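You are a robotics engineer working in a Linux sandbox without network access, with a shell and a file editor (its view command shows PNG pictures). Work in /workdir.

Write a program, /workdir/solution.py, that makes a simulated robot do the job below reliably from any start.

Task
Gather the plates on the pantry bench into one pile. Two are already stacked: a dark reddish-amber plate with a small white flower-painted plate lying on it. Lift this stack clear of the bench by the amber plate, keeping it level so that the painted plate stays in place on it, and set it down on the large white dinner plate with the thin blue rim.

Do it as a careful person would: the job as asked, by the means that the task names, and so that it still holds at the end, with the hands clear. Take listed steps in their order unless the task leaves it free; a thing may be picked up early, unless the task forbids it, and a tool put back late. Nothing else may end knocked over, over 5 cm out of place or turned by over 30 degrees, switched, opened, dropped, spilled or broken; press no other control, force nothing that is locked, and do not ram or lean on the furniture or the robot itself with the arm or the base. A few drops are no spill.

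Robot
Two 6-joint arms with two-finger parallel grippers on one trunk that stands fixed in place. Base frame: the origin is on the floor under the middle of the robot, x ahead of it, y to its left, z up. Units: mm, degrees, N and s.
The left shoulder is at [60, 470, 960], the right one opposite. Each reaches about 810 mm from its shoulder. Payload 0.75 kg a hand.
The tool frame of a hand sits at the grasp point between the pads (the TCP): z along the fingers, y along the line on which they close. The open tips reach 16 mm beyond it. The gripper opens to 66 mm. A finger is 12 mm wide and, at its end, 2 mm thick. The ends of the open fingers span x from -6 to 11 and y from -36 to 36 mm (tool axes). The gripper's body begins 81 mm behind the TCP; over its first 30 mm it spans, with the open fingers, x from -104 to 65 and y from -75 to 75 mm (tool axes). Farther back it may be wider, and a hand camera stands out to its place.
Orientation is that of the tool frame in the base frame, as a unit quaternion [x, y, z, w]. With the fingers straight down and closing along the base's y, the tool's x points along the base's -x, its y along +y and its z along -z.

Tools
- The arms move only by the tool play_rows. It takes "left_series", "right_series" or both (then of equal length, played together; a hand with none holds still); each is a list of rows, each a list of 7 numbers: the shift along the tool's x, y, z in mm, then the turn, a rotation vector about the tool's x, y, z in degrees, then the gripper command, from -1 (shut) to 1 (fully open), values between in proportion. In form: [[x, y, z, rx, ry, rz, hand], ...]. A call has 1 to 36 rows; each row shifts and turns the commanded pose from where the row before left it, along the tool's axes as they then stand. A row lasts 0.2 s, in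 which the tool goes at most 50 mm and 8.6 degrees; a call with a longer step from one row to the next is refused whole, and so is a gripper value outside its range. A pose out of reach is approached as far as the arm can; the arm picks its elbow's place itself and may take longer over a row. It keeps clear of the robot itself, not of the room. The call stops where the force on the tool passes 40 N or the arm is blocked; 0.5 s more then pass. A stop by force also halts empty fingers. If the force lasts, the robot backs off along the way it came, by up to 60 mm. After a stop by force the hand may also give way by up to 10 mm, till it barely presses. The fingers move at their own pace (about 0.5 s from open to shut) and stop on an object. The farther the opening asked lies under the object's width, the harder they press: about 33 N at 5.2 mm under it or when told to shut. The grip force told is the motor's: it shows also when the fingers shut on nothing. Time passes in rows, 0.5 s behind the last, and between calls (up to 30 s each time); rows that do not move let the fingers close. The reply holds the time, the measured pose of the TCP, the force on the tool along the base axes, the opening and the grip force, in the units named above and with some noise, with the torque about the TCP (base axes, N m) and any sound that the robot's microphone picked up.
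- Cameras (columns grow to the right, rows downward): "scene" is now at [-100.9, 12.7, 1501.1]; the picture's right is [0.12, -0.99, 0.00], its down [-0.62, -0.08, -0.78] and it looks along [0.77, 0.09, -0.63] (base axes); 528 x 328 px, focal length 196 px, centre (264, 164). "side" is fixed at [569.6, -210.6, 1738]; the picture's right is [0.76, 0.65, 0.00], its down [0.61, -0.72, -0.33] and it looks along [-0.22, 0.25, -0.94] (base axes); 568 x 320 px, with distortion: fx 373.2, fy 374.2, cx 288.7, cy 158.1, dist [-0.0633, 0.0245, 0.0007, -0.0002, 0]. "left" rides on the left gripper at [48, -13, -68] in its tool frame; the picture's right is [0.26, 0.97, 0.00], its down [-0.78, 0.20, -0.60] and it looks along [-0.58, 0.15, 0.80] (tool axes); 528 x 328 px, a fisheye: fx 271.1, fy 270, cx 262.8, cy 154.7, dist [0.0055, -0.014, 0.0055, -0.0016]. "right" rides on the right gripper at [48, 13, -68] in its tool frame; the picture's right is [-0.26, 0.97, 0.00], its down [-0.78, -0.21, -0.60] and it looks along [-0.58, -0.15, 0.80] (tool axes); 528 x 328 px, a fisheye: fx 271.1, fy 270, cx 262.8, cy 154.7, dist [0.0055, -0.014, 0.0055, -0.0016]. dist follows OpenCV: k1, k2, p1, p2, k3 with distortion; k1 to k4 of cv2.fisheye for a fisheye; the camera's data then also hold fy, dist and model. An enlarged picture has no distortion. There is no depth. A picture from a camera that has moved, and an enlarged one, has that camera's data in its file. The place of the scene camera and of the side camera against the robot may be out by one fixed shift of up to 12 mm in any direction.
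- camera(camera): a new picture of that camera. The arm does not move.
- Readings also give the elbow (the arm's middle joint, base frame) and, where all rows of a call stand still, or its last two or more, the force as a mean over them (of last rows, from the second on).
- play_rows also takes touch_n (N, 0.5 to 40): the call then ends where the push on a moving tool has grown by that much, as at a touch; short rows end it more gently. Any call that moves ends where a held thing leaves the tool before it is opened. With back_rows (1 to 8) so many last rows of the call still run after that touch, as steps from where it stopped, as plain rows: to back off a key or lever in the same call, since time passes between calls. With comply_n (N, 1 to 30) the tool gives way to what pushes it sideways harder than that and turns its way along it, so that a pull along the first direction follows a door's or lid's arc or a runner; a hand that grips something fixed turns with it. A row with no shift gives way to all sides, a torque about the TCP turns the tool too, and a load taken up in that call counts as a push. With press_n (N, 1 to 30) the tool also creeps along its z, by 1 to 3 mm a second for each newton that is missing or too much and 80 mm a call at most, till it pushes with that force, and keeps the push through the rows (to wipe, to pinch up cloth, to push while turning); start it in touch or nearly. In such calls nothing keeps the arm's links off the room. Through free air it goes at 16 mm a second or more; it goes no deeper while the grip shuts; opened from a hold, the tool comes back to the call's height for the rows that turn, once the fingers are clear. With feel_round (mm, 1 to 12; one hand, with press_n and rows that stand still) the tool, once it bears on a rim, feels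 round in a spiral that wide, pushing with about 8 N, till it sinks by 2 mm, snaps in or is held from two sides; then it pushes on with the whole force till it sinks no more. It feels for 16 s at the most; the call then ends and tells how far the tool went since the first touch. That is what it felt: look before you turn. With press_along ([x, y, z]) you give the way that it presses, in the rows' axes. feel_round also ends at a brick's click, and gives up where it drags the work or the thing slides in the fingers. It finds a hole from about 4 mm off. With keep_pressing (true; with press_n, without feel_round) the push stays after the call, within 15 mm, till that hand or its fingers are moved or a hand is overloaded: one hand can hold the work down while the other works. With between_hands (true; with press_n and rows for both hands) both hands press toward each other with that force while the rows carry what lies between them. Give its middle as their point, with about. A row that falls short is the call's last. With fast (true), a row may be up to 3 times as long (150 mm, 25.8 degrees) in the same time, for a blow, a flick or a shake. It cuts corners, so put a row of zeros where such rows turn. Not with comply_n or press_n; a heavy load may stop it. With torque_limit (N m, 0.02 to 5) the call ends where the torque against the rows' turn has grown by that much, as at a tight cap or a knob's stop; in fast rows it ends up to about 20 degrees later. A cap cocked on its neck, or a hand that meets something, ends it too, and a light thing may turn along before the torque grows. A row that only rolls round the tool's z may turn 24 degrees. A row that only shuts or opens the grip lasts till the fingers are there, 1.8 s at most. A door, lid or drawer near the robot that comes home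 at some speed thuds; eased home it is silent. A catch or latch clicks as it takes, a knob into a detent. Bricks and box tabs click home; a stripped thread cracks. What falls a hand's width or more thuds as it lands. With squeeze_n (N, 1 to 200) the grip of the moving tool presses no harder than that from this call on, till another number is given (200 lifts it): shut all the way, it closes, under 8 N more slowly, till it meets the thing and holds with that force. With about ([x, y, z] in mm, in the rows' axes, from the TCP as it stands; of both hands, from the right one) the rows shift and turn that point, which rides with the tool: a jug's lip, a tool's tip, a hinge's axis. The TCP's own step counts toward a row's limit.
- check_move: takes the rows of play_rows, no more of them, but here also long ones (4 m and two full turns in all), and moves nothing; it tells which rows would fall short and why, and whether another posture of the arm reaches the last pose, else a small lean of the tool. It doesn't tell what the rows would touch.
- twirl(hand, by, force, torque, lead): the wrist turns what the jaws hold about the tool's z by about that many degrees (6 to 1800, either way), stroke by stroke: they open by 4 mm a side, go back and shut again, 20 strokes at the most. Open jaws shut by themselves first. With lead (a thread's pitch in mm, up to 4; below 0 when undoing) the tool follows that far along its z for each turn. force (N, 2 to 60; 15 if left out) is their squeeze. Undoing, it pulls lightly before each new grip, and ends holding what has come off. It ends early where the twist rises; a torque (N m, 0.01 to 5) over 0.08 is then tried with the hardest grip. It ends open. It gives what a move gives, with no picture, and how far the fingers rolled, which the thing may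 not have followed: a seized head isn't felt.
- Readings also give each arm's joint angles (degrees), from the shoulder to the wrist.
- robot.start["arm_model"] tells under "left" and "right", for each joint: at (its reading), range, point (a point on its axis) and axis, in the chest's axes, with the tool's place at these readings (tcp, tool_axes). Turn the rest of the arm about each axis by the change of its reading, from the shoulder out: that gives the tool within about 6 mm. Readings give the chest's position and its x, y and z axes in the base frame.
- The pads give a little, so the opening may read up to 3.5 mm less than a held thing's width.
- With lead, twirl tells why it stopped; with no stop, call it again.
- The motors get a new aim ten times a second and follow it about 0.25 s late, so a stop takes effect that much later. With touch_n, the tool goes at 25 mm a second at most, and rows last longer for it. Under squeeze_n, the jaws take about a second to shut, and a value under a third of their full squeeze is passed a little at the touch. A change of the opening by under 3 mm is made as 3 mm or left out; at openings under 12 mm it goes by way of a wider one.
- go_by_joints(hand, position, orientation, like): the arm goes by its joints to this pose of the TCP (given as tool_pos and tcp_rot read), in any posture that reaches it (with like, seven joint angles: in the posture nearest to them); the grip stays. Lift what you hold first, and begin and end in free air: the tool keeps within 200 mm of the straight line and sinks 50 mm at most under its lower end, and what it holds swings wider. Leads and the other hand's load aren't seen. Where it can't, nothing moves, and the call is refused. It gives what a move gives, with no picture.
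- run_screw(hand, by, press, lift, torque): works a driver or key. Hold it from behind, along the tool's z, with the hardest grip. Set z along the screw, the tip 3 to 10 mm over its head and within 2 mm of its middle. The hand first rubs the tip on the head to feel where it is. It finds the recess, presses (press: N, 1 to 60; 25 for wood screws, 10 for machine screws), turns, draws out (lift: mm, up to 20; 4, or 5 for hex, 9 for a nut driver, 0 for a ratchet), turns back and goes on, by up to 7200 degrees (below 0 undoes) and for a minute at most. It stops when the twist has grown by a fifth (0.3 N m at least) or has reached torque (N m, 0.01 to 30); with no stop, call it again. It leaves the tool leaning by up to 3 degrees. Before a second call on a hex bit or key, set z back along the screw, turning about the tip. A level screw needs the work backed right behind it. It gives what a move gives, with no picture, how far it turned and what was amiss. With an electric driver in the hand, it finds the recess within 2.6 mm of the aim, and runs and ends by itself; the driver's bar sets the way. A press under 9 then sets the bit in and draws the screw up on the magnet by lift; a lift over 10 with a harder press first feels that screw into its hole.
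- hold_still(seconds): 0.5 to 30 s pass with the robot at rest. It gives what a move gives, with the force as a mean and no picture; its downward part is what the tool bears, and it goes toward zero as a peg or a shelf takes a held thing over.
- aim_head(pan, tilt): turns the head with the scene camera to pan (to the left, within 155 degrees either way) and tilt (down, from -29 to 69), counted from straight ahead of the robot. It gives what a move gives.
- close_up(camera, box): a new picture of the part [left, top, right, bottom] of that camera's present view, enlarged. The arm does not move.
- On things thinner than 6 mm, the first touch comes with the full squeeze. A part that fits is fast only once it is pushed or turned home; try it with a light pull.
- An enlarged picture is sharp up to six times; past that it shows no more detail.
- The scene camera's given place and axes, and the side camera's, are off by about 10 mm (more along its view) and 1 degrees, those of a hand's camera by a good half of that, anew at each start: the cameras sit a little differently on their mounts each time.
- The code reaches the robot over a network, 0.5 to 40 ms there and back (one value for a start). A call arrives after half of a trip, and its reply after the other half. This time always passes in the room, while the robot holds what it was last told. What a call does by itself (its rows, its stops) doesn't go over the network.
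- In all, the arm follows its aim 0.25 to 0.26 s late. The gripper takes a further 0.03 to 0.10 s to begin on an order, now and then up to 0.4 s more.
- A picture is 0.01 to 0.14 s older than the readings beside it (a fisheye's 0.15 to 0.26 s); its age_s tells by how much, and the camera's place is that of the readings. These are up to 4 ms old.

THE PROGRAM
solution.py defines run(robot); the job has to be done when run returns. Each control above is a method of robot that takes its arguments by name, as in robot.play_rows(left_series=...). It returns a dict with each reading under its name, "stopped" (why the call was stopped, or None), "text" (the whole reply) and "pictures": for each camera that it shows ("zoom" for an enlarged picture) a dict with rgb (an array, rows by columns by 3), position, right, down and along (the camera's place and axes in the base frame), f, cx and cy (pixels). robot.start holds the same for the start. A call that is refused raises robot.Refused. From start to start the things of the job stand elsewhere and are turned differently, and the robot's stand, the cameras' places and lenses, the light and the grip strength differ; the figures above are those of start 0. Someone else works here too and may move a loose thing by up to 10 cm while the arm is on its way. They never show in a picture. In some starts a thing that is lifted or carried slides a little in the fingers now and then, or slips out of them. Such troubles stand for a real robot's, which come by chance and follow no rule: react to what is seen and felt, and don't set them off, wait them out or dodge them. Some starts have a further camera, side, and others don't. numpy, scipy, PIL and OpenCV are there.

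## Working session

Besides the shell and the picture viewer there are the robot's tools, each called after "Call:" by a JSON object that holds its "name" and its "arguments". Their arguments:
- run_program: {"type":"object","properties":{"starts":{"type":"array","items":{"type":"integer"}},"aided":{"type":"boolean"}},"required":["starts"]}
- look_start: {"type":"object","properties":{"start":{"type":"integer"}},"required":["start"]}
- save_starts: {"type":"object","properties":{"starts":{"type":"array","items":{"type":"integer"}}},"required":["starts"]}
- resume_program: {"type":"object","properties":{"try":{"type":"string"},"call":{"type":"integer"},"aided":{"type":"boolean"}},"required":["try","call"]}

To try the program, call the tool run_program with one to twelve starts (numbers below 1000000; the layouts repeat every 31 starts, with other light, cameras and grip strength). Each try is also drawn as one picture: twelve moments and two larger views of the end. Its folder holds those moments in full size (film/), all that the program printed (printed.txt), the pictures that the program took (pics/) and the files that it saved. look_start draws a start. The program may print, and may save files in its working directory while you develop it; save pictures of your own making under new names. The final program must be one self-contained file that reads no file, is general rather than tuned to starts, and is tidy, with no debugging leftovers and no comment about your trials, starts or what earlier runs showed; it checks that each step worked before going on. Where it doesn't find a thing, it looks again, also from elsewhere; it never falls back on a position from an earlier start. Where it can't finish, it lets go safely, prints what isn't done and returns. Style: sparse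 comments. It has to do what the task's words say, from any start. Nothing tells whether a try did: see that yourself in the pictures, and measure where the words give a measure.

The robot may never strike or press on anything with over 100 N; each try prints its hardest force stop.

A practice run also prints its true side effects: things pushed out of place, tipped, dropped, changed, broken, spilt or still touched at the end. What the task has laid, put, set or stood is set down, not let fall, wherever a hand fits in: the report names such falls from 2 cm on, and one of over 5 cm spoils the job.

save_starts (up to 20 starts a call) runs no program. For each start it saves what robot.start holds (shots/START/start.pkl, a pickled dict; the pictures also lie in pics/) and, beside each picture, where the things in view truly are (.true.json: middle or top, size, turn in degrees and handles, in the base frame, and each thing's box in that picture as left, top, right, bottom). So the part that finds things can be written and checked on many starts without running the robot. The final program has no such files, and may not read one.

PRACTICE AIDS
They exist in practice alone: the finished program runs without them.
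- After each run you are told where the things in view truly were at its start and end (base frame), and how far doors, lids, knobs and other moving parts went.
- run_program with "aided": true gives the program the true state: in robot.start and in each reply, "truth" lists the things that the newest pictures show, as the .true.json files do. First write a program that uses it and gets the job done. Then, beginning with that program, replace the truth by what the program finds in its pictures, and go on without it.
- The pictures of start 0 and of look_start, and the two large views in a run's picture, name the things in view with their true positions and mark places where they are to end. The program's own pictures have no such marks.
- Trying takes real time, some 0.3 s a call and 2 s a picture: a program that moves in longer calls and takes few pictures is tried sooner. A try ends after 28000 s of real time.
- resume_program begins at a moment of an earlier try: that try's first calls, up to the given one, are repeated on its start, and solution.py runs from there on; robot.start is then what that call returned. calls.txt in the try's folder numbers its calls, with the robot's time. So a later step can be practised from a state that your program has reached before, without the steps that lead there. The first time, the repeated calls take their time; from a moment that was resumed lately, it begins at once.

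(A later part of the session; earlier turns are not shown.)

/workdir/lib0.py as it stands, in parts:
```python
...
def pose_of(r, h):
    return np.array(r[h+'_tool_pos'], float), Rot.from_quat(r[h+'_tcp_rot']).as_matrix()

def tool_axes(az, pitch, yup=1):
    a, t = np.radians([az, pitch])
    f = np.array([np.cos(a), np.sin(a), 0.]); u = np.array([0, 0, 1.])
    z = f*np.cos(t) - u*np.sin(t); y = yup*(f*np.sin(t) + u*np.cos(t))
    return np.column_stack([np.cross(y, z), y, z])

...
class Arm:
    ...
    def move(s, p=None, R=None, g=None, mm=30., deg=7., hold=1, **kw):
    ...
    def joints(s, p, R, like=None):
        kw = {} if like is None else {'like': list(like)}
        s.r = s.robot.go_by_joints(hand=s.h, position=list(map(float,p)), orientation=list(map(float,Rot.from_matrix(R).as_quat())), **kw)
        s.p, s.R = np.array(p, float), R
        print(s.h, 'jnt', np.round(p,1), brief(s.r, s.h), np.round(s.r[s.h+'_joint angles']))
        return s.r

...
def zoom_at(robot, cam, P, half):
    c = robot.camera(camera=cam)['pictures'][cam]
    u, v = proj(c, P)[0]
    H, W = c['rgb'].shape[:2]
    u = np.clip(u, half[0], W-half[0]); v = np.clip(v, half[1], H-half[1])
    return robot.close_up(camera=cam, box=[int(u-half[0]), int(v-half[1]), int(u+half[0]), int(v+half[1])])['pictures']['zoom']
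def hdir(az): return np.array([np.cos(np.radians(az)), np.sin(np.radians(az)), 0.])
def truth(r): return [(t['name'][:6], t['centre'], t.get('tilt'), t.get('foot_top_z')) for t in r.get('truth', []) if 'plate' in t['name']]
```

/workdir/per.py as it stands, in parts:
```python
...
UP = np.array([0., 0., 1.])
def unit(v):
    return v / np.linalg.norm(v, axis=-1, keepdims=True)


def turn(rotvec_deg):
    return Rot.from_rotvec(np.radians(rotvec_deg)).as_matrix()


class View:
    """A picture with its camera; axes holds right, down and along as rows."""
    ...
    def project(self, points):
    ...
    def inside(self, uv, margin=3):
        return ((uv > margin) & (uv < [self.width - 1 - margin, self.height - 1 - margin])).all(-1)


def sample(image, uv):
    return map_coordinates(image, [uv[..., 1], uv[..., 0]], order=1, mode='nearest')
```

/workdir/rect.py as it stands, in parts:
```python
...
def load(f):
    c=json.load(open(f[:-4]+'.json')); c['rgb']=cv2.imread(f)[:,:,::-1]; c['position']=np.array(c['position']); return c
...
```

View /workdir/v/t.png

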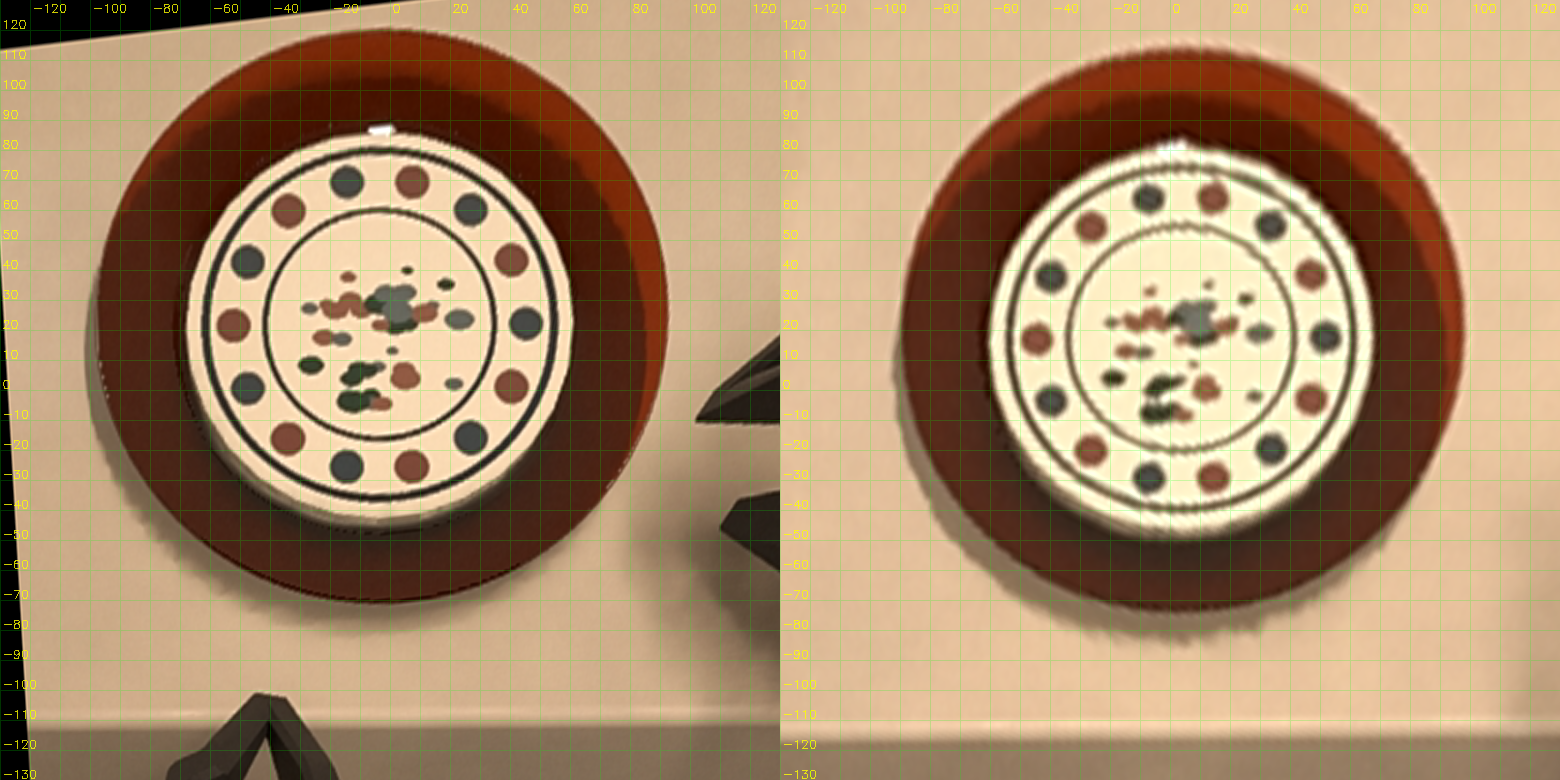

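```bash
cd /workdir; cat >> per.py <<'E'


def peak(profiles, offsets):
    """Place and height of each profile's maximum; height 0 where it lies at an end."""
    k = profiles.argmax(1)
    inner = (k > 0) & (k < len(offsets) - 1)
    k = np.clip(k, 1, len(offsets) - 2)
    a, b, c = (profiles[np.arange(len(k)), k + j] for j in (-1, 0, 1))
    shift = np.clip(0.5 * (a - c) / np.minimum(a - 2 * b + c, -1e-9), -1, 1)
    return offsets[k] + shift * (offsets[1] - offsets[0]), b * inner


# Circles on a plate: radius, height over its foot, and how they show.
STACK = ((95., 22., 'edge'), (57.7, 15., 'line'), (38., 15., 'line'))
DINNER = ((109., 23., 'line'),)
RIM_THICKNESS = 3.


class Plate:
    def __init__(self, circles, foot, normal=UP, inner_shift=(0., 0., 0.), support=()):
        self.circles, self.foot, self.normal = circles, np.array(foot, float), unit(np.array(normal, float))
        self.inner_shift, self.support = np.array(inner_shift, float), support

    def basis(self):
        u = unit(np.cross(self.normal, [1., 0., 0.]))
        return u, np.cross(self.normal, u)

    def outline(self, index, eye, count):
        """Points of one circle as seen from eye, and their outward directions."""
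        radius, height, kind = self.circles[index]
        u, v = self.basis()
        angle = np.arange(count)[:, None] * 2 * np.pi / count
        out = np.cos(angle) * u + np.sin(angle) * v
        points = self.foot + radius * out + height * self.normal + (self.inner_shift if index else 0)
        if kind == 'edge':
            facing = ((eye - points) * out).sum(1) > 0
            points = points - RIM_THICKNESS * facing[:, None] * self.normal
        return points, out

    def changed(self, x):
        u, v = self.basis()
        return Plate(self.circles, self.foot + x[:3], turn(x[3] * u + x[4] * v) @ self.normal,
                     self.inner_shift + x[5] * u + x[6] * v)


def tones(view):
    """Brightness, and redness that is neutral to the light's colour."""
    flat = view.rgb.reshape(-1, 3)[::7]
    bright = flat[flat.sum(1) >= np.percentile(flat.sum(1), 60)]
    rgb = view.rgb / np.median(bright, 0)
    return rgb[..., :2].mean(-1), rgb[..., 0] - 1.5 * rgb[..., 1]


def image_normals(view, points, out, normal):
    """Pixels of circle points, unit normals there, and pixels per mm along those."""
    uv = view.project(points)
    tangent = unit(view.project(points + 0.2 * np.cross(normal, out)) - uv)
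    across = np.stack([tangent[..., 1], -tangent[..., 0]], -1)
    scale = ((view.project(points + 0.2 * out) - uv) * across).sum(-1) / 0.2
    return uv, across * np.sign(scale)[..., None], np.abs(scale)


def find_marks(view, grey, red, plate, index, reach):
    kind = plate.circles[index][2]
    points, out = plate.outline(index, view.position, 120)
    uv, across, scale = image_normals(view, points, out, plate.normal)
    steps = np.linspace(-1, 1, 41)
    span = np.maximum(reach * scale, 2.)
    width = np.maximum(1.6 * scale, 1.2)[:, None, None]
    along = uv[:, None] + (steps * span[:, None])[..., None] * across[:, None]
    image = red if kind == 'edge' else grey
    inner, outer = (sample(image, along + s * width * across[:, None]) for s in (-1, 1))
    if kind == 'edge':
        half = [sample(image, along + s * 0.4 * width * across[:, None]) for s in (-1, 1)]
        profile = 0.5 * (inner - outer + half[0] - half[1])
    else:
        profile = (0.3 * (inner + outer) + 0.4 * np.minimum(inner, outer)) - sample(image, along)
    where, height = peak(gaussian_filter1d(profile, 1., axis=1), steps)
    found = uv + (where * span)[:, None] * across
    visible = view.inside(uv, 4)
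    good = visible & (height > (0.1 if kind == 'edge' else 0.045))
    if kind == 'edge':
        good &= sample(red, found - 1.5 * width[:, 0] * across) > -0.07
    return found, across, good, visible


def refine(view, plate, reaches=(6., 4., 2., 1.5), tilt_sd=20.):
    """Fits the plate's pose to its circles; support is the share of each circle that was matched."""
    grey, red = (gaussian_filter(t, 0.6) for t in tones(view))
    first = plate
    for reach in reaches:
        marks = [find_marks(view, grey, red, plate, i, reach) for i in range(len(plate.circles))]

        def misses(candidate):
            return [((view.project(candidate.outline(i, view.position, 120)[0]) - found) * across).sum(1)[good]
                    for i, (found, across, good, _) in enumerate(marks)]

        def residuals(x):
            candidate = plate.changed(x)
            lean = np.degrees(np.cross(candidate.normal, first.normal))
            return np.concatenate([m / 0.4 for m in misses(candidate)]
                                  + [lean / tilt_sd, candidate.inner_shift / 0.7, x[:3] / 30])

        x = least_squares(residuals, np.zeros(7), loss='cauchy', f_scale=max(1., reach / 1.5), max_nfev=25).x
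        support = [(np.abs(m) < 1.).sum() / 120 for m in misses(plate.changed(x))]
        plate = plate.changed(x)
    plate.support = support
    return plate
E
cat > dev.py <<'E'
exec(open('lib0.py').read()); exec(open('per.py').read())
import json,pickle,glob
def loadv(f):
    c=json.load(open(f[:-4]+'.json')); c['rgb']=cv2.imread(f)[:,:,::-1]; return View(c)
def draw(view,plates,s=1):
    im=np.ascontiguousarray(view.rgb[:,:,::-1]).astype(np.uint8); im=cv2.resize(im,None,fx=s,fy=s,interpolation=cv2.INTER_CUBIC)
    for p in plates:
        if p is None: continue
        for i in range(len(p.circles)):
            for u in view.project(p.outline(i,view.position,60)[0]): cv2.circle(im,tuple(int(round(a*s+(s-1)/2)) for a in np.clip(u,-9,9999)),1,(0,255,0),-1)
    return im
def grid(T,n):
    H=max(i.shape[0] for i in T); W=max(i.shape[1] for i in T)
    T=[np.pad(i,((0,H-i.shape[0]),(0,W-i.shape[1]),(0,0))) for i in T]
    while len(T)%n: T.append(T[0]*0)
    return np.vstack([np.hstack(T[i:i+n]) for i in range(0,len(T),n)])
def start(s):
    d=pickle.load(open(f'shots/{s}/start.pkl','rb')); T={}
    for f in glob.glob(f'shots/{s}/pics/*.true.json'):
        for t in json.load(open(f))['things']: T[t['name']]=t
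    return d,np.r_[T['amber dessert plate']['centre'][:2],880],np.r_[T['dinner plate']['centre'][:2],880]
np.set_printoptions(precision=1,suppress=True,linewidth=200)
E
cat >> per.py <<'E'


def search(view, circles, feet, normal=UP, blur=4.):
    """Scores how well a plate standing at each of the feet matches the picture."""
    grey, red = tones(view)
    model = Plate(circles, np.zeros(3), normal)
    middle = np.median(feet, 0)
    pixels = view.pic['f'] / np.linalg.norm(middle - view.position)
    dark = cv2.morphologyEx(grey, cv2.MORPH_BLACKHAT, np.ones((2 * int(2 * pixels + 1.5) + 1,) * 2, np.uint8))
    dark = gaussian_filter(np.minimum(dark, 0.12), max(0.7, 0.35 * blur * pixels)) / 0.05
    red = gaussian_filter(np.clip(red, -0.25, 0.05), max(0.7, 0.4 * blur * pixels)) / 0.3
    total = np.zeros(len(feet))
    for index, (radius, _, kind) in enumerate(circles[:2]):
        points, out = model.outline(index, view.position - middle, 40)
        points = points + feet[:, None]
        uv = view.project(points)
        if kind == 'edge':
            value = sample(red, view.project(points - blur * out)) - sample(red, view.project(points + blur * out))
        else:
            value = sample(dark, uv)
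            if not index:
                value = value - sample(dark, view.project(points - 3 * blur * out))
        total += (np.clip(value, -1, 1) * view.inside(uv)).mean(1) * (0.4 if index else 1)
    return total


def lattice(centre, spans, step):
    axes = [np.arange(-s, s + 0.1, step) if s else [0.] for s in spans]
    return centre + np.stack(np.meshgrid(*axes, indexing='ij'), -1).reshape(-1, 3)
E
python3 - <<'E'
exec(open('dev.py').read())
import time
T=[]
for s,h,k in [(0,'right',0),(4,'right',0),(7,'right',0),(19,'right',0),(0,'left',1),(7,'left',1),(3,'left',1),(4,'left',1)]:
    d,A,D=start(s); v=View(d['pictures'][h]); c=(STACK,DINNER)[k]; t=time.time()
    F=lattice((A,D)[k],(36,36,20),4); sc=search(v,c,F); p=refine(v,Plate(c,F[sc.argmax()]))
    print(s,h,round(sc.max(),2),p.foot-(A,D)[k],np.degrees(p.normal[:2]),p.inner_shift,np.round(p.support,2).tolist(),round(time.time()-t,1)); T.append(draw(v,[p]))
for f in ['runs/004_start0/pics/021_right.png','runs/004_start0/pics/025_zoom.png','runs/003_start0/pics/012_right.png','runs/003_start0/pics/016_zoom.png']:
    d,A,D=start(0); v=loadv(f)
    F=lattice(A,(36,36,20),4); sc=search(v,STACK,F); p=refine(v,Plate(STACK,F[sc.argmax()]))
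    print(f[-14:],round(sc.max(),2),p.foot-A,np.degrees(p.normal[:2]),p.inner_shift,np.round(p.support,2).tolist()); T.append(draw(v,[p]))
cv2.imwrite('v/t.png',grid(T,3))
E
```

```text
0 right 1.22 [ -0.5 -26.6  -2.4] [1.7 2. ] [0.8 0.2 0. ] [0.54, 0.98, 1.0] 0.3
4 right 1.1 [6.7 9.6 9.4] [-2.7  0.1] [ 1.5 -2.2  0. ] [0.49, 1.0, 1.0] 0.2
7 right 1.17 [ 14.3  -8.5 -10.5] [-1.3  1. ] [-0.9 -0.4 -0. ] [0.38, 1.0, 1.0] 0.3
19 right 1.16 [-7.5  4.8  7.8] [ 0.7 -0.6] [ 4.4 -0.5  0. ] [0.38, 1.0, 1.0] 0.3
0 left 0.79 [16.2  2.8 -1. ] [-2.7 -3.1] [-0.  0. -0.] [1.0] 0.1
7 left 0.91 [ 2.2 14.1 -3.8] [ 0.8 -2.2] [-0. -0.  0.] [0.92] 0.1
3 left 0.6 [ 4.1 -0.8 -9.4] [-1.5  0.5] [0. 0. 0.] [0.61] 0.1
4 left 0.84 [-2.5 -5.8 -9.3] [-0.4  1.5] [0. 0. 0.] [0.93] 0.1
/021_right.png 0.48 [18.4  6.3 -8.6] [ 0.4 -0.7] [3.9 5.4 0. ] [0.27, 0.54, 0.13]
s/025_zoom.png 1.31 [19.8  3.9  1.4] [-0.1  0.6] [ 0.9 -0.1  0. ] [0.42, 1.0, 1.0]
/012_right.png 0.58 [-11.8   2.7  -4.4] [ 4.3 -2.5] [ 4.8 -0.8 -0.1] [0.48, 0.53, 0.71]
s/016_zoom.png 1.21 [24.3 -4.9 -8.6] [0.2 0.6] [1.6 0.1 0. ] [0.58, 1.0, 1.0]
```

View /workdir/v/t.png

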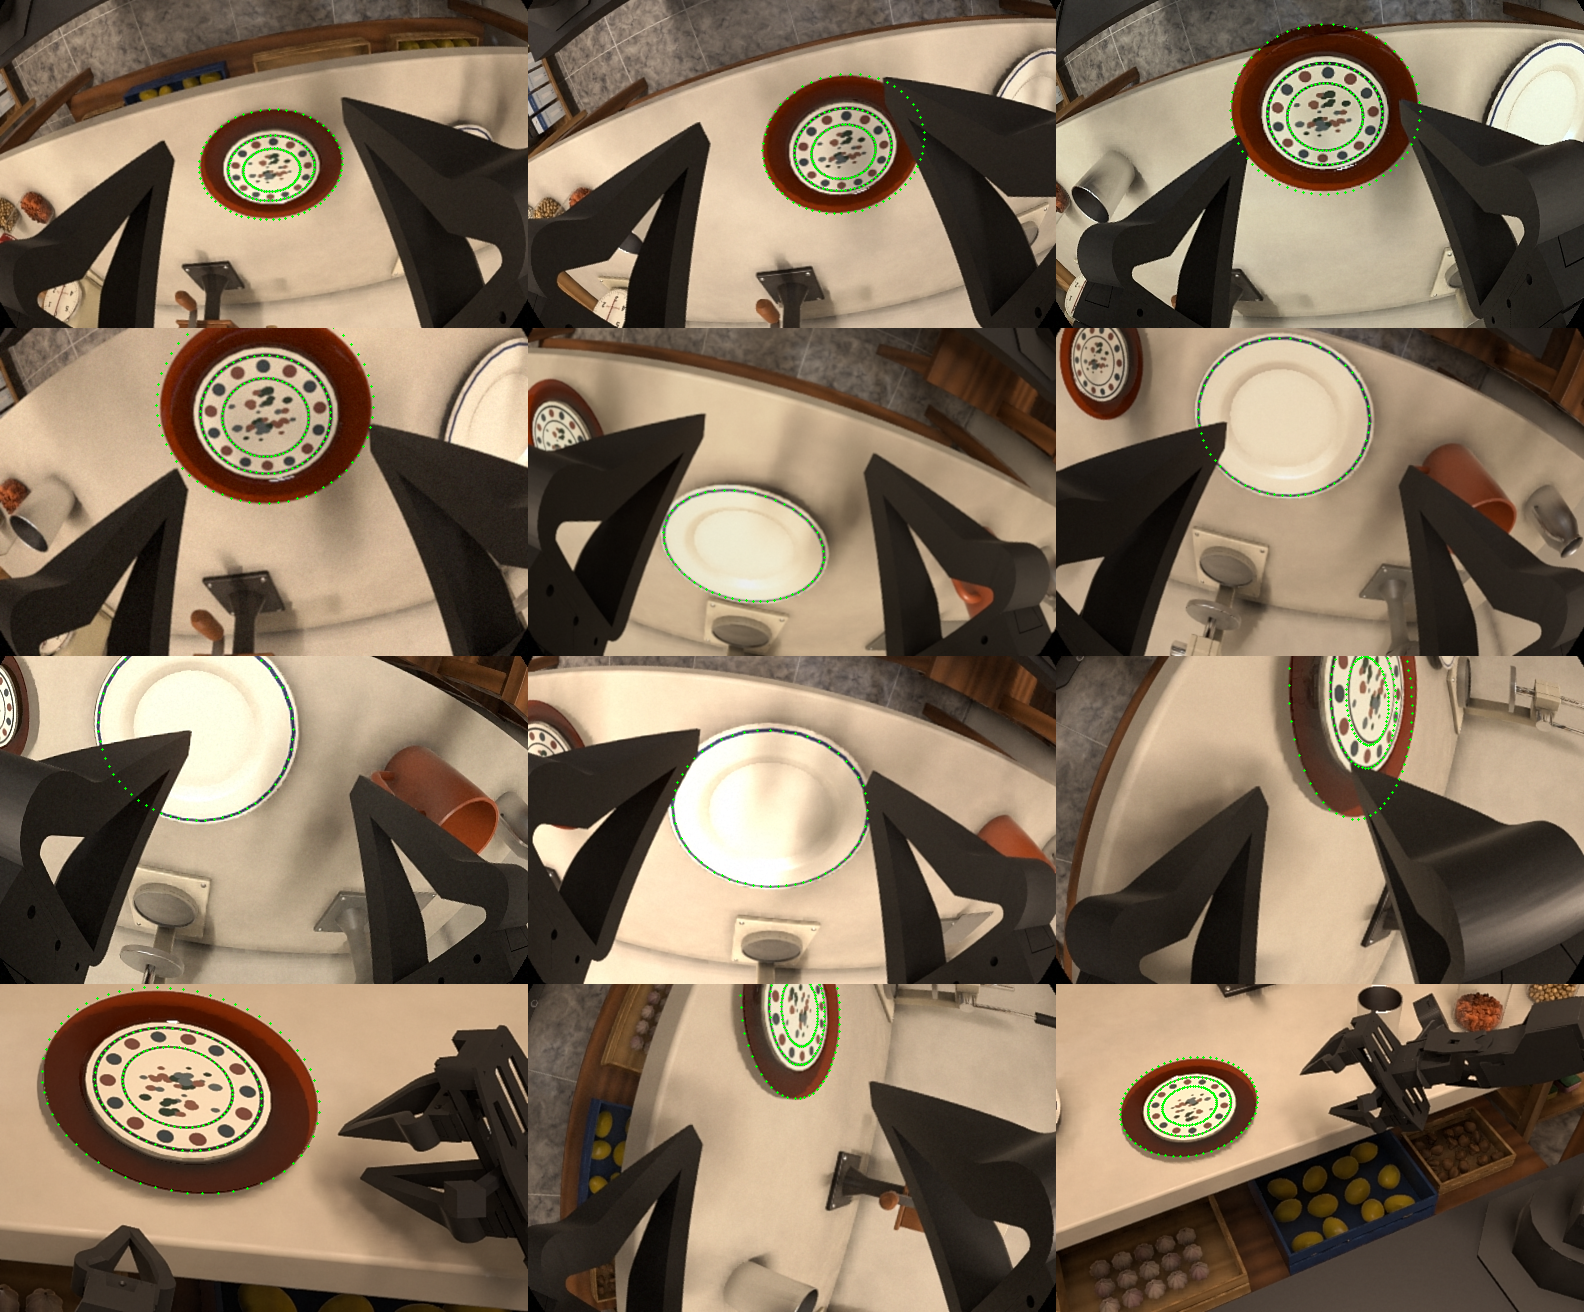

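```bash
cd /workdir; cat > cal.py <<'E'
exec(open('dev.py').read())
V=[]
for s in (0,4,7,19,1,27,8,14,22,29):
    d,A,D=start(s); V.append((View(d['pictures']['right']),A))
d,A,D=start(0)
for f in ['runs/004_start0/pics/021_right.png','runs/004_start0/pics/025_zoom.png','runs/003_start0/pics/012_right.png','runs/003_start0/pics/016_zoom.png','runs/003_start0/pics/017_zoom.png','runs/004_start0/pics/010_zoom.png']:
    V.append((loadv(f),A))
P=[]
for v,A in V:
    F=lattice(A,(36,36,20),4); sc=search(v,STACK,F); p=refine(v,Plate(STACK,F[sc.argmax()])); p.foot+=p.inner_shift; p.inner_shift*=0; P.append(p)
m=np.array([95,22,3,38,15.])
for it,reach in enumerate((6,4,2,2)):
    def circ(m): return ((m[0],m[1],'edge'),(57.7,15,'line'),(m[3],m[4],'line'))
    RIM_THICKNESS=m[2]; M=[]
    for (v,A),p in zip(V,P):
        p.circles=circ(m); g,r=(gaussian_filter(t,.6) for t in tones(v)); M.append([find_marks(v,g,r,p,i,reach) for i in range(3)])
    def res(x,split=False):
        global RIM_THICKNESS
        RIM_THICKNESS=x[2]; r=[]
        for j,((v,A),p) in enumerate(zip(V,P)):
            p.circles=circ(x); q=p.changed(np.r_[x[5+5*j:10+5*j],0,0])
            r+=[((v.project(q.outline(i,v.position,120)[0])-f)*a).sum(1)[g] for i,(f,a,g,_) in enumerate(M[j])]
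        return r if split else np.concatenate(r)/.4
    x=least_squares(res,np.r_[m,np.zeros(5*len(V))],loss='cauchy',max_nfev=15).x; m=x[:5]
    r=res(x,True)
    P=[p.changed(np.r_[x[5+5*j:10+5*j],0,0]) for j,p in enumerate(P)]
    print(np.round(m,2).tolist())
for j,((v,A),p) in enumerate(zip(V,P)): print(p.foot-A,np.degrees(p.normal[:2]),[(len(a),round(float(np.median(a)),2),round(float(np.median(abs(a))),2)) for a in r[3*j:3*j+3]])
E
python3 cal.py
```

```text
[94.16, 18.43, 1.78, 37.9, 15.01]
[94.15, 18.53, 1.9, 37.9, 15.01]
[94.14, 18.54, 1.92, 37.9, 15.01]
[94.14, 18.54, 1.92, 37.9, 15.0]
[ -1.4 -25.9  -0.4] [1.9 1.6] [(120, 0.01, 0.06), (118, 0.01, 0.06), (120, 0.0, 0.06)]
[8.6 7.4 9.2] [-3.4  0.2] [(96, 0.0, 0.06), (120, -0.0, 0.04), (120, 0.0, 0.05)]
[13.1 -8.8 -9.9] [-1.   1.1] [(107, -0.02, 0.13), (120, 0.01, 0.03), (120, 0.0, 0.05)]
[-3.2  4.4  8.1] [ 0.9 -0.5] [(98, 0.08, 0.1), (120, -0.05, 0.06), (120, -0.02, 0.05)]
[-6.4  2.2 -4.9] [1.4 0.5] [(99, 0.04, 0.09), (94, -0.03, 0.04), (120, -0.02, 0.05)]
[ 4.5  5.8 -1. ] [-3.3  0.8] [(90, -0.03, 0.1), (79, 0.03, 0.06), (51, 0.02, 0.04)]
[-4.8 -7.2 -7.8] [-1.9 -0.5] [(103, 0.04, 0.1), (120, -0.02, 0.06), (120, -0.02, 0.05)]
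[-7.1 -8.9 -5.7] [1.9 0.3] [(120, 0.07, 0.09), (116, -0.06, 0.08), (120, -0.03, 0.06)]
[ 11.8 -15.7  16.8] [-1.   2.9] [(108, 0.04, 0.11), (108, -0.02, 0.05), (120, -0.01, 0.05)]
[-12.5  11.4   8.7] [ 1.7 -1.5] [(105, -0.03, 0.1), (120, 0.02, 0.05), (120, 0.03, 0.05)]
[22.2 11.6 -8.5] [ 0.1 -0.4] [(8, -1.06, 1.06), (75, 0.06, 0.34), (41, 0.25, 1.16)]
[19.2  4.   2.9] [0.1 0.6] [(120, 0.02, 0.09), (120, 0.01, 0.04), (120, -0.0, 0.05)]
[-4.9  2.9 -5.7] [ 3.5 -2.7] [(70, -0.02, 0.1), (64, 0.0, 0.05), (86, 0.0, 0.06)]
[22.5 -4.4 -5.3] [0.4 0.4] [(120, 0.08, 0.1), (120, -0.05, 0.05), (120, -0.03, 0.06)]
[-5.7  7.3 -2.3] [ 3.4 -2.8] [(86, -0.16, 0.22), (120, 0.05, 0.06), (120, 0.01, 0.05)]
[19.  4.  3.] [0.  0.5] [(70, -0.05, 0.11), (103, 0.05, 0.06), (120, 0.04, 0.06)]
```

```bash
cd /workdir; python3 - <<'E'
s=open('per.py').read()
s=s.replace("STACK = ((95., 22., 'edge'), (57.7, 15., 'line'), (38., 15., 'line'))","STACK = ((95., 18.6, 'edge'), (58.2, 15., 'line'), (38.25, 15., 'line'))").replace("RIM_THICKNESS = 3.","RIM_THICKNESS = 1.9")
s+='''

# Straight edges of one finger's outline in the tool frame, y counted from its pad: from, to, side.
FINGER_EDGES = (((5.4, 0., 16.), (0.4, 0., 16.), 1, 4), ((-2.9, 0.24, 13.5), (-16.5, 4., -25.), 1, 14),
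                ((8.3, 3.15, 13.5), (15.3, 17.7, -20.9), -1, 14))
TIP = np.array([2.9, 0., 16.])


def finger_outline(gap):
    points, tangents, sides = [], [], []
    for sign in (-1, 1):
        for a, b, side, count in FINGER_EDGES:
            a, b = ((np.array(p) + [0, gap / 2, 0]) * [1, sign, 1] for p in (a, b))
            points.append(np.linspace(a, b, count))
            tangents += [unit(b - a)] * count
            sides += [sign * side] * count
    return np.vstack(points), np.array(tangents), np.array(sides)


def calibrate_mount(view, gap):
    """Corrects a hand camera's place in the tool frame by the outline of the open fingers."""
    grey = view.rgb.mean(2)
    soft = gaussian_filter(np.log(grey + 20), 1.2)
    points, tangents, sides = finger_outline(gap)

    def normals(shift):
        uv = view.project(points - shift)
        along = unit(view.project(points - shift + 0.1 * tangents) - uv)
        return uv, np.stack([-along[:, 1], along[:, 0]], -1) * sides[:, None]

    shifts = lattice(np.zeros(3), (17.5, 15, 22.5), 1.25)
    uv, across = view.project(points - shifts[:, None]), normals(0)[1]
    contrast = sample(soft, uv + 1.5 * across) - sample(soft, uv - 1.5 * across)
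    shift = shifts[np.clip(contrast, -0.3, 0.6).mean(1).argmax()]
    offsets = np.arange(-4, 4.01, 0.25)
    for _ in range(2):
        uv, across = normals(shift)
        profiles = sample(grey, uv[:, None] + offsets[:, None] * across[:, None])
        where, height = peak(gaussian_filter1d(profiles, 3, axis=1, order=1), offsets)
        found, good = uv + where[:, None] * across, height > 2.5
        fit = least_squares(lambda x: ((view.project(points - x) - found) * across).sum(1) * good / 0.4,
                            shift, loss='cauchy')
        shift = fit.x
    matched = (good & (np.abs(fit.fun) < 2.5)).reshape(2, -1).mean(1).min()
    return view.position + shift, matched
'''
open('per.py','w').write(s)
E
cat > exp_common.py <<'E'

class Eye:
    def __init__(s, robot, arm):
        s.robot, s.arm, s.mount = robot, arm, None
    def raw(s):
        s.arm.r = s.robot.hold_still(seconds=0.5)
        pic = s.robot.camera(camera=s.arm.h)
        s.truth = truth(pic)
        p, R = pose_of(s.arm.r, s.arm.h); v = View(pic['pictures'][s.arm.h])
        return View(v.pic, R.T@(v.position-p), v.axes@R), p, R
    def calibrate(s):
        v, p, R = s.raw()
        s.mount, m = calibrate_mount(v, s.arm.r[s.arm.h+'_finger_gap']); print('mount', s.mount-v.position, m)
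    def view(s):
        v, p, R = s.raw()
        return View(v.pic, p+R@s.mount, v.axes@R.T), p, R
    def plate(s, guess, span=0):
        v, p, R = s.view()
        if span:
            F = lattice(guess.foot, (span,span,span*0.6), 4); guess = Plate(guess.circles, F[search(v, guess.circles, F, guess.normal).argmax()], guess.normal)
        q = refine(v, guess, (10,6,4,2,1.5))
        tip = p+R@TIP-q.foot; h = tip@q.normal
        print('  plate', q.foot, np.degrees(q.normal[:2]), q.inner_shift[:2], np.round(q.support,2).tolist(), '| tip r %.1f h %.1f pitch %.1f roll %.1f'%(np.linalg.norm(tip-h*q.normal), h, -np.degrees(np.arcsin(R[:,2]@q.normal)), np.degrees(np.arcsin(R[:,0]@q.normal))), s.truth[:1])
        s.p, s.R = p, R
        return q
def rel_pose(q, az, pitch, r, h, yup):
    n = q.normal; f = hdir(az); f = unit(f-n*(f@n)); t = np.radians(pitch)
    z = f*np.cos(t)-n*np.sin(t); y = yup*(f*np.sin(t)+n*np.cos(t)); R = np.column_stack([np.cross(y,z),y,z])
    return q.foot - f*r + n*h - R@TIP, R
np.set_printoptions(precision=1,suppress=True,linewidth=200)
def gcmd(gap): return gap/33.05-1
E
cat lib0.py per.py exp_common.py > solution.py; cat >> solution.py <<'E'

def run(robot):
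    L, R = Arm(robot,'left'), Arm(robot,'right')
    L.move(L.p+[0,150,60])
    A=np.array([450,-114,880.]); az=55
    R.joints(A-hdir(az)*150+[0,0,150],tool_axes(az,35))
    L.joints([270,-110,1050],tool_axes(-15,10))
    L.move([262,-110,915])
    e=Eye(robot,R); e.calibrate()
    R.move(g=gcmd(22),hold=3)
    q=e.plate(Plate(STACK,A),36)
    def servo(pitch,r,h,**kw):
        p,Q=rel_pose(q,az,pitch,r,h,1)
        R.move(R.p+p-e.p, Q@e.R.T@R.R, **kw)
    for pitch,r,h in [(38,125,70),(38,115,45),(38,105,32),(38,102,24),(38,90,19),(38,72,16),(38,72,16)]:
        servo(pitch,r,h,mm=8,deg=3); q=e.plate(q)
    obs=lambda: zoom_at(robot,'left',A-hdir(az)*100+[0,0,30],(90,90))
    obs()
    R.move(g=gcmd(12),hold=4); q=e.plate(q); obs()
    R.move(g=-1,hold=6); q=e.plate(q); obs()
    for pitch,dz in [(33,5),(28,8),(23,10),(18,12),(13,14),(10,10),(10,20)]:
        tip=R.p+R.R@TIP+[0,0,dz]; cur=-np.degrees(np.arcsin(R.R[2,2]))
        Q=R.R@turn([-5 if pitch!=10 else -1.5,0,0])
        R.move(tip-Q@TIP,Q,mm=4,deg=1.5); q=e.plate(q,12); obs()
E
```

```text
(no output)
```

Call:
{"name": "run_program", "arguments": {"starts": [0], "aided": true}}

```text
start 0: the program ran to its end; ended at 58 s after 77 calls; force stops 0; side effects: amber plate is still touched; picture: runs/005_start0/film.png
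truly, at the start (base frame, mm): amber dessert plate middle [450.0, -114.0, 891.0], turned 90.0 degrees; dinner plate middle [542.0, 164.0, 892.0], turned 133.0 degrees; painted plate middle [450.0, -114.0, 891.0], turned 90.0 degrees; clay wine jug middle [450.0, 482.0, 945.0], turned -90.0 degrees; beaker of coffee beans middle [470.0, -424.0, 923.0], turned -90.0 degrees; coffee mill crank middle [643.0, -300.0, 1022.0], turned to 0.0 degrees (shut 0.0, open 360.0)
truly, at the end (base frame, mm): amber dessert plate middle [454.0, -104.0, 940.0], turned 87.0 degrees; dinner plate middle [542.0, 164.0, 892.0], turned 133.0 degrees; painted plate middle [454.0, -104.0, 940.0], turned 87.0 degrees; beaker of coffee beans middle [470.0, -424.0, 923.0], turned -90.0 degrees; coffee mill crank middle [643.0, -300.0, 1022.0], turned to 0.0 degrees (shut 0.0, open 360.0); screw jar of lentils middle [450.0, -600.0, 944.0], turned -90.0 degrees; lid middle [450.0, -600.0, 1004.0], turned -90.0 degrees
truly, parts that move: coffee mill crank turns from 0 (shut) to 360 (open) degrees: 0 at the start, 0 to 0 on the way, 0 at the end; meat mincer crank turns from 0 (shut) to 360 (open) degrees: 0 at the start, 0 to 0 on the way, 0 at the end
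.1] pitch=32.3 az=57.6 xtilt=4.0 F=[3.1, 1.9, 5.1] T=[0.04, -0.15, -0.08] gap=6.4 gf=33.7 stop=None [ 30.   9.   0. 130. 118.  26. -42.]
  plate [ 407.9 -115.7  913.6] [14.1 11.1] [-10.6  -0.1] [0.01, 0.17, 0.12] | tip r 45.7 h -12.8 pitch 15.0 roll -1.4 [('amber ', [458.0, -104.0, 893.0], 3, [876.0, 910.0])]
right cmd [ 409.4 -176.4  922.8] t=43.0 p=[ 409.8 -175.6  922.6] pitch=27.6 az=57.4 xtilt=4.2 F=[2.2, 3.8, 5.4] T=[-0.14, -0.12, -0.22] gap=4.9 gf=33.2 stop=None [ 30.   9.   0. 132. 128.  31. -51.]
  plate [ 402.8 -109.3  924.2] [15.4  9.3] [ 0. -0.] [0.08, 0.12, 0.17] | tip r 53.1 h -13.7 pitch 11.0 roll -3.3 [('amber ', [456.0, -104.0, 896.0], 5, [872.0, 919.0])]
right cmd [ 408.9 -176.9  931.5] t=45.9 p=[ 408.4 -176.7  929.5] pitch=22.5 az=56.7 xtilt=4.1 F=[1.8, 2.9, 6.9] T=[-0.4, 0.09, -0.24] gap=3.5 gf=32.3 stop=None [ 29.   9.   0. 135. 135.  37. -58.]
  plate [438.1 -93.9 912. ] [15.1  9.4] [-0. -0.] [0.1, 0.18, 0.28] | tip r 73.6 h -6.7 pitch 6.0 roll -2.9 [('amber ', [454.0, -105.0, 898.0], 8, [868.0, 929.0])]
right cmd [ 408.6 -177.2  942.2] t=48.7 p=[ 406.9 -177.3  935.6] pitch=18.7 az=56.9 xtilt=4.4 F=[1.1, 2.7, 4.2] T=[-0.7, 0.4, -0.13] gap=3.5 gf=32.8 stop=None [ 29.   9.   0. 136. 138.  42. -62.]
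  plate [ 422.  -115.2  925.2] [13.1 10. ] [-0.  0.] [0.08, 0.16, 0.3] | tip r 48.7 h -5.5 pitch 2.9 roll -0.8 [('amber ', [452.0, -104.0, 906.0], 7, [879.0, 934.0])]
right cmd [ 408.3 -177.5  954.9] t=51.4 p=[ 406.7 -176.9  947.7] pitch=13.8 az=56.2 xtilt=4.5 F=[1.9, 2.5, 5.6] T=[-0.74, 0.46, -0.08] gap=3.5 gf=32.8 stop=None [ 29.  10.   0. 137. 143.  48. -65.]
  plate [ 423.  -106.4  932.2] [11.9 11. ] [ 0. -0.] [0.01, 0.17, 0.22] | tip r 58.1 h -1.8 pitch -2.1 roll 0.8 [('amber ', [454.0, -102.0, 926.0], 3, [909.0, 943.0])]
right cmd [ 408.2 -177.5  964.4] t=54.0 p=[ 406.7 -177.6  949.6] pitch=13.1 az=56.4 xtilt=4.6 F=[5.1, 4.7, -2.5] T=[-0.67, 0.44, -0.15] gap=3.5 gf=33.5 stop=None [ 29.  10.   0. 137. 143.  49. -65.]
  plate [ 438.2 -103.8  933. ] [12.7 11.2] [ 0. -0.] [0.02, 0.2, 0.08] | tip r 65.7 h -4.7 pitch -3.5 roll 0.3 [('amber ', [454.0, -103.0, 929.0], 2, [914.0, 945.0])]
right cmd [ 408.2 -177.6  984. ] t=57.0 p=[ 406.4 -178.6  958.8] pitch=12.6 az=56.1 xtilt=5.3 F=[8.4, 4.5, -12.9] T=[-0.67, 0.35, -0.09] gap=3.5 gf=32.7 stop=None [ 29.   8.   0. 138. 142.  48. -64.]
  plate [456.2 -89.7 936.3] [12.5  9.7] [-0. -0.] [0.0, 0.27, 0.26] | tip r 88.2 h -3.4 pitch -2.6 roll 0.4 [('amber ', [454.0, -104.0, 940.0], 2, [925.0, 954.0])]
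```

```bash
cd /workdir; sed -n 5,27p runs/005_start0/printed.txt | cut -c1-210; python3 - <<'E'
exec(open('dev.py').read())
fs=sorted(glob.glob('runs/005_start0/pics/*zoom.png'))
T=[cv2.resize((255*(cv2.rotate(cv2.imread(f),cv2.ROTATE_90_COUNTERCLOCKWISE)/255.)**.6).astype(np.uint8),(528,528))[100:400] for f in fs[:9]]
fs=sorted(glob.glob('runs/005_start0/pics/*right.png'))
T+=[cv2.imread(fs[i]) for i in (2,5,7,9,11,16)]
cv2.imwrite('v/t.png',grid(T,3))
E
```

```text
mount [2.6 3.  0.8] 1.0
right cmd [ 364.  -236.9 1030. ] t=11.3 p=[ 364.  -236.5 1020.8] pitch=36.2 az=55.7 xtilt=0.7 F=[7.5, 6.8, -0.4] T=[-0.07, -0.26, -0.27] gap=21.8 gf=0.0 stop=None [ 25. -18.   0. 133.  59.  29.  16.]
  plate [ 442.6 -106.   876.9] [ 4.  -1.8] [0.1 0. ] [0.6, 0.67, 0.78] | tip r 141.1 h 132.7 pitch 35.4 roll -3.6 [('amber ', [450.0, -114.0, 891.0], 0, [880.0, 902.0])]
right cmd [ 371.8 -223.3  967.4] t=15.0 p=[ 371.1 -223.9  967.9] pitch=37.3 az=57.7 xtilt=3.5 F=[1.0, -1.8, 5.9] T=[0.1, 0.18, 0.37] gap=21.8 gf=0.1 stop=None [ 26.  -9.   0. 136.  78.  25.  -2.]
  plate [ 445.2 -107.8  874. ] [6.5 2.7] [6.9 3.2] [0.24, 0.26, 0.37] | tip r 133.1 h 70.5 pitch 31.5 roll -0.4 [('amber ', [450.0, -114.0, 891.0], 0, [880.0, 902.0])]
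right cmd [ 382.7 -210.7  941.3] t=17.7 p=[ 378.1 -213.   935.7] pitch=44.6 az=58.9 xtilt=4.2 F=[-9.4, -7.4, 2.1] T=[0.16, 0.27, 0.29] gap=21.8 gf=0.0 stop=None [ 29.  -3.   0. 131.  65.  23.  10.]
  plate [ 459.9 -111.4  867. ] [1.6 3.2] [3.6 7.5] [0.22, 0.26, 0.51] | tip r 122.5 h 50.6 pitch 40.8 roll 4.8 [('amber ', [450.0, -114.0, 891.0], 0, [880.0, 902.0])]
right cmd [ 400.4 -204.6  921.5] t=20.4 p=[ 397.9 -205.8  919.7] pitch=41.5 az=54.9 xtilt=-0.3 F=[-5.1, -3.9, 3.9] T=[0.22, 0.19, 0.33] gap=21.8 gf=0.2 stop=None [ 29.   2.   0. 131.  86.  19. -14.]
  plate [ 438.6 -115.5  882.1] [5.5 7.9] [0.  0.7] [0.06, 0.24, 0.13] | tip r 90.0 h 12.2 pitch 31.9 roll -0.2 [('amber ', [450.0, -114.0, 891.0], 0, [880.0, 902.0])]
right cmd [ 381.9 -203.9  936.6] t=23.0 p=[ 378.7 -207.6  918.8] pitch=49.5 az=55.4 xtilt=0.4 F=[0.6, 1.0, -9.3] T=[0.0, -0.36, -0.26] gap=21.8 gf=0.0 stop=None [ 32.  -0.   0. 130.  50.  19.  24.]
  plate [ 450.7 -112.   876.4] [ 4.  -1.7] [0.2 0.3] [0.42, 0.68, 0.8] | tip r 109.9 h 28.2 pitch 48.4 roll -3.9 [('amber ', [450.0, -114.0, 891.0], 0, [880.0, 902.0])]
right cmd [ 399.4 -195.   924. ] t=25.7 p=[ 399.4 -194.   922.5] pitch=36.7 az=57.1 xtilt=3.0 F=[0.3, 2.3, 5.6] T=[-0.38, -0.07, -0.24] gap=21.8 gf=0.0 stop=None [ 29.   4.   0. 132. 103.  23. -28.]
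  plate [ 435.4 -107.6  891.8] [ 9.1 -0.2] [ -9.1 -18. ] [0.15, 0.02, 0.37] | tip r 81.7 h 16.1 pitch 31.6 roll -4.4 [('amber ', [450.0, -114.0, 891.0], 0, [880.0, 902.0])]
right cmd [ 394.4 -179.8  926.1] t=28.2 p=[ 391.8 -183.4  920.8] pitch=42.9 az=62.1 xtilt=8.0 F=[-11.7, -7.9, 1.8] T=[-0.15, -0.19, -0.34] gap=22.0 gf=0.2 stop=None [ 31.   4.   0. 127.  76.  23.   4.]
  plate [ 452.6 -106.4  881.2] [ 3.6 -2.5] [-19.6  -8.3] [0.45, 0.11, 0.16] | tip r 86.6 h 28.2 pitch 43.3 roll 3.7 [('amber ', [451.0, -112.0, 891.0], 0, [880.0, 902.0])]
right cmd [ 410.4 -175.3  912.1] t=30.8 p=[ 410.4 -174.7  911.9] pitch=37.3 az=58.5 xtilt=4.1 F=[-0.1, 1.3, 4.8] T=[-0.02, 0.0, 0.08] gap=21.8 gf=0.1 stop=None [ 31.   8.   0. 127. 103.  22. -26.]
  plate [ 442.  -100.   884.8] [1.2 5.2] [-15.3 -12.9] [0.06, 0.06, 0.22] | tip r 69.5 h 10.9 pitch 32.4 roll 6.1 [('amber ', [456.0, -106.0, 891.0], 0, [880.0, 902.0])]
right cmd [ 410.4 -175.3  912.1] t=33.8 p=[ 409.5 -175.2  909.4] pitch=37.8 az=58.8 xtilt=4.4 F=[-3.1, -2.0, 1.9] T=[0.15, 0.02, 0.1] gap=11.9 gf=0.0 stop=None [ 31.   9.   0. 128. 102.  22. -26.]
  plate [ 424.9 -108.3  901.9] [9.9 8.6] [-21.4 -19.4] [0.03, 0.04, 0.15] | tip r 54.3 h -12.3 pitch 25.1 roll 1.0 [('amber ', [457.0, -105.0, 891.0], 0, [880.0, 902.0])]
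right cmd [ 410.4 -175.3  912.1] t=37.3 p=[ 410.3 -175.1  910.1] pitch=37.4 az=58.8 xtilt=4.3 F=[-1.1, 0.2, 4.1] T=[0.11, -0.37, -0.15] gap=8.1 gf=33.1 stop=None [ 31.   9.   0. 128. 103.  22. -26.]
  plate [ 400.3 -105.3  912.1] [13.8 11.1] [ -0.1 -31.8] [0.01, 0.06, 0.19] | tip r 57.3 h -18.6 pitch 20.3 roll -1.0 [('amber ', [457.0, -105.0, 892.0], 1, [879.0, 904.0])]
right cmd [ 409.8 -175.9  916. ] t=40.1 p=[ 411.1 -175.2  916.1] pitch=32.3 az=57.6 xtilt=4.0 F=[3.1, 1.9, 5.1] T=[0.04, -0.15, -0.08] gap=6.4 gf=33.7 stop=None [ 30.   9.   0. 130. 118.  26. -42.]
  plate [ 407.9 -115.7  913.6] [14.1 11.1] [-10.6  -0.1] [0.01, 0.17, 0.12] | tip r 45.7 h -12.8 pitch 15.0 roll -1.4 [('amber ', [458.0, -104.0, 893.0], 3, [876.0, 910.0])]
```

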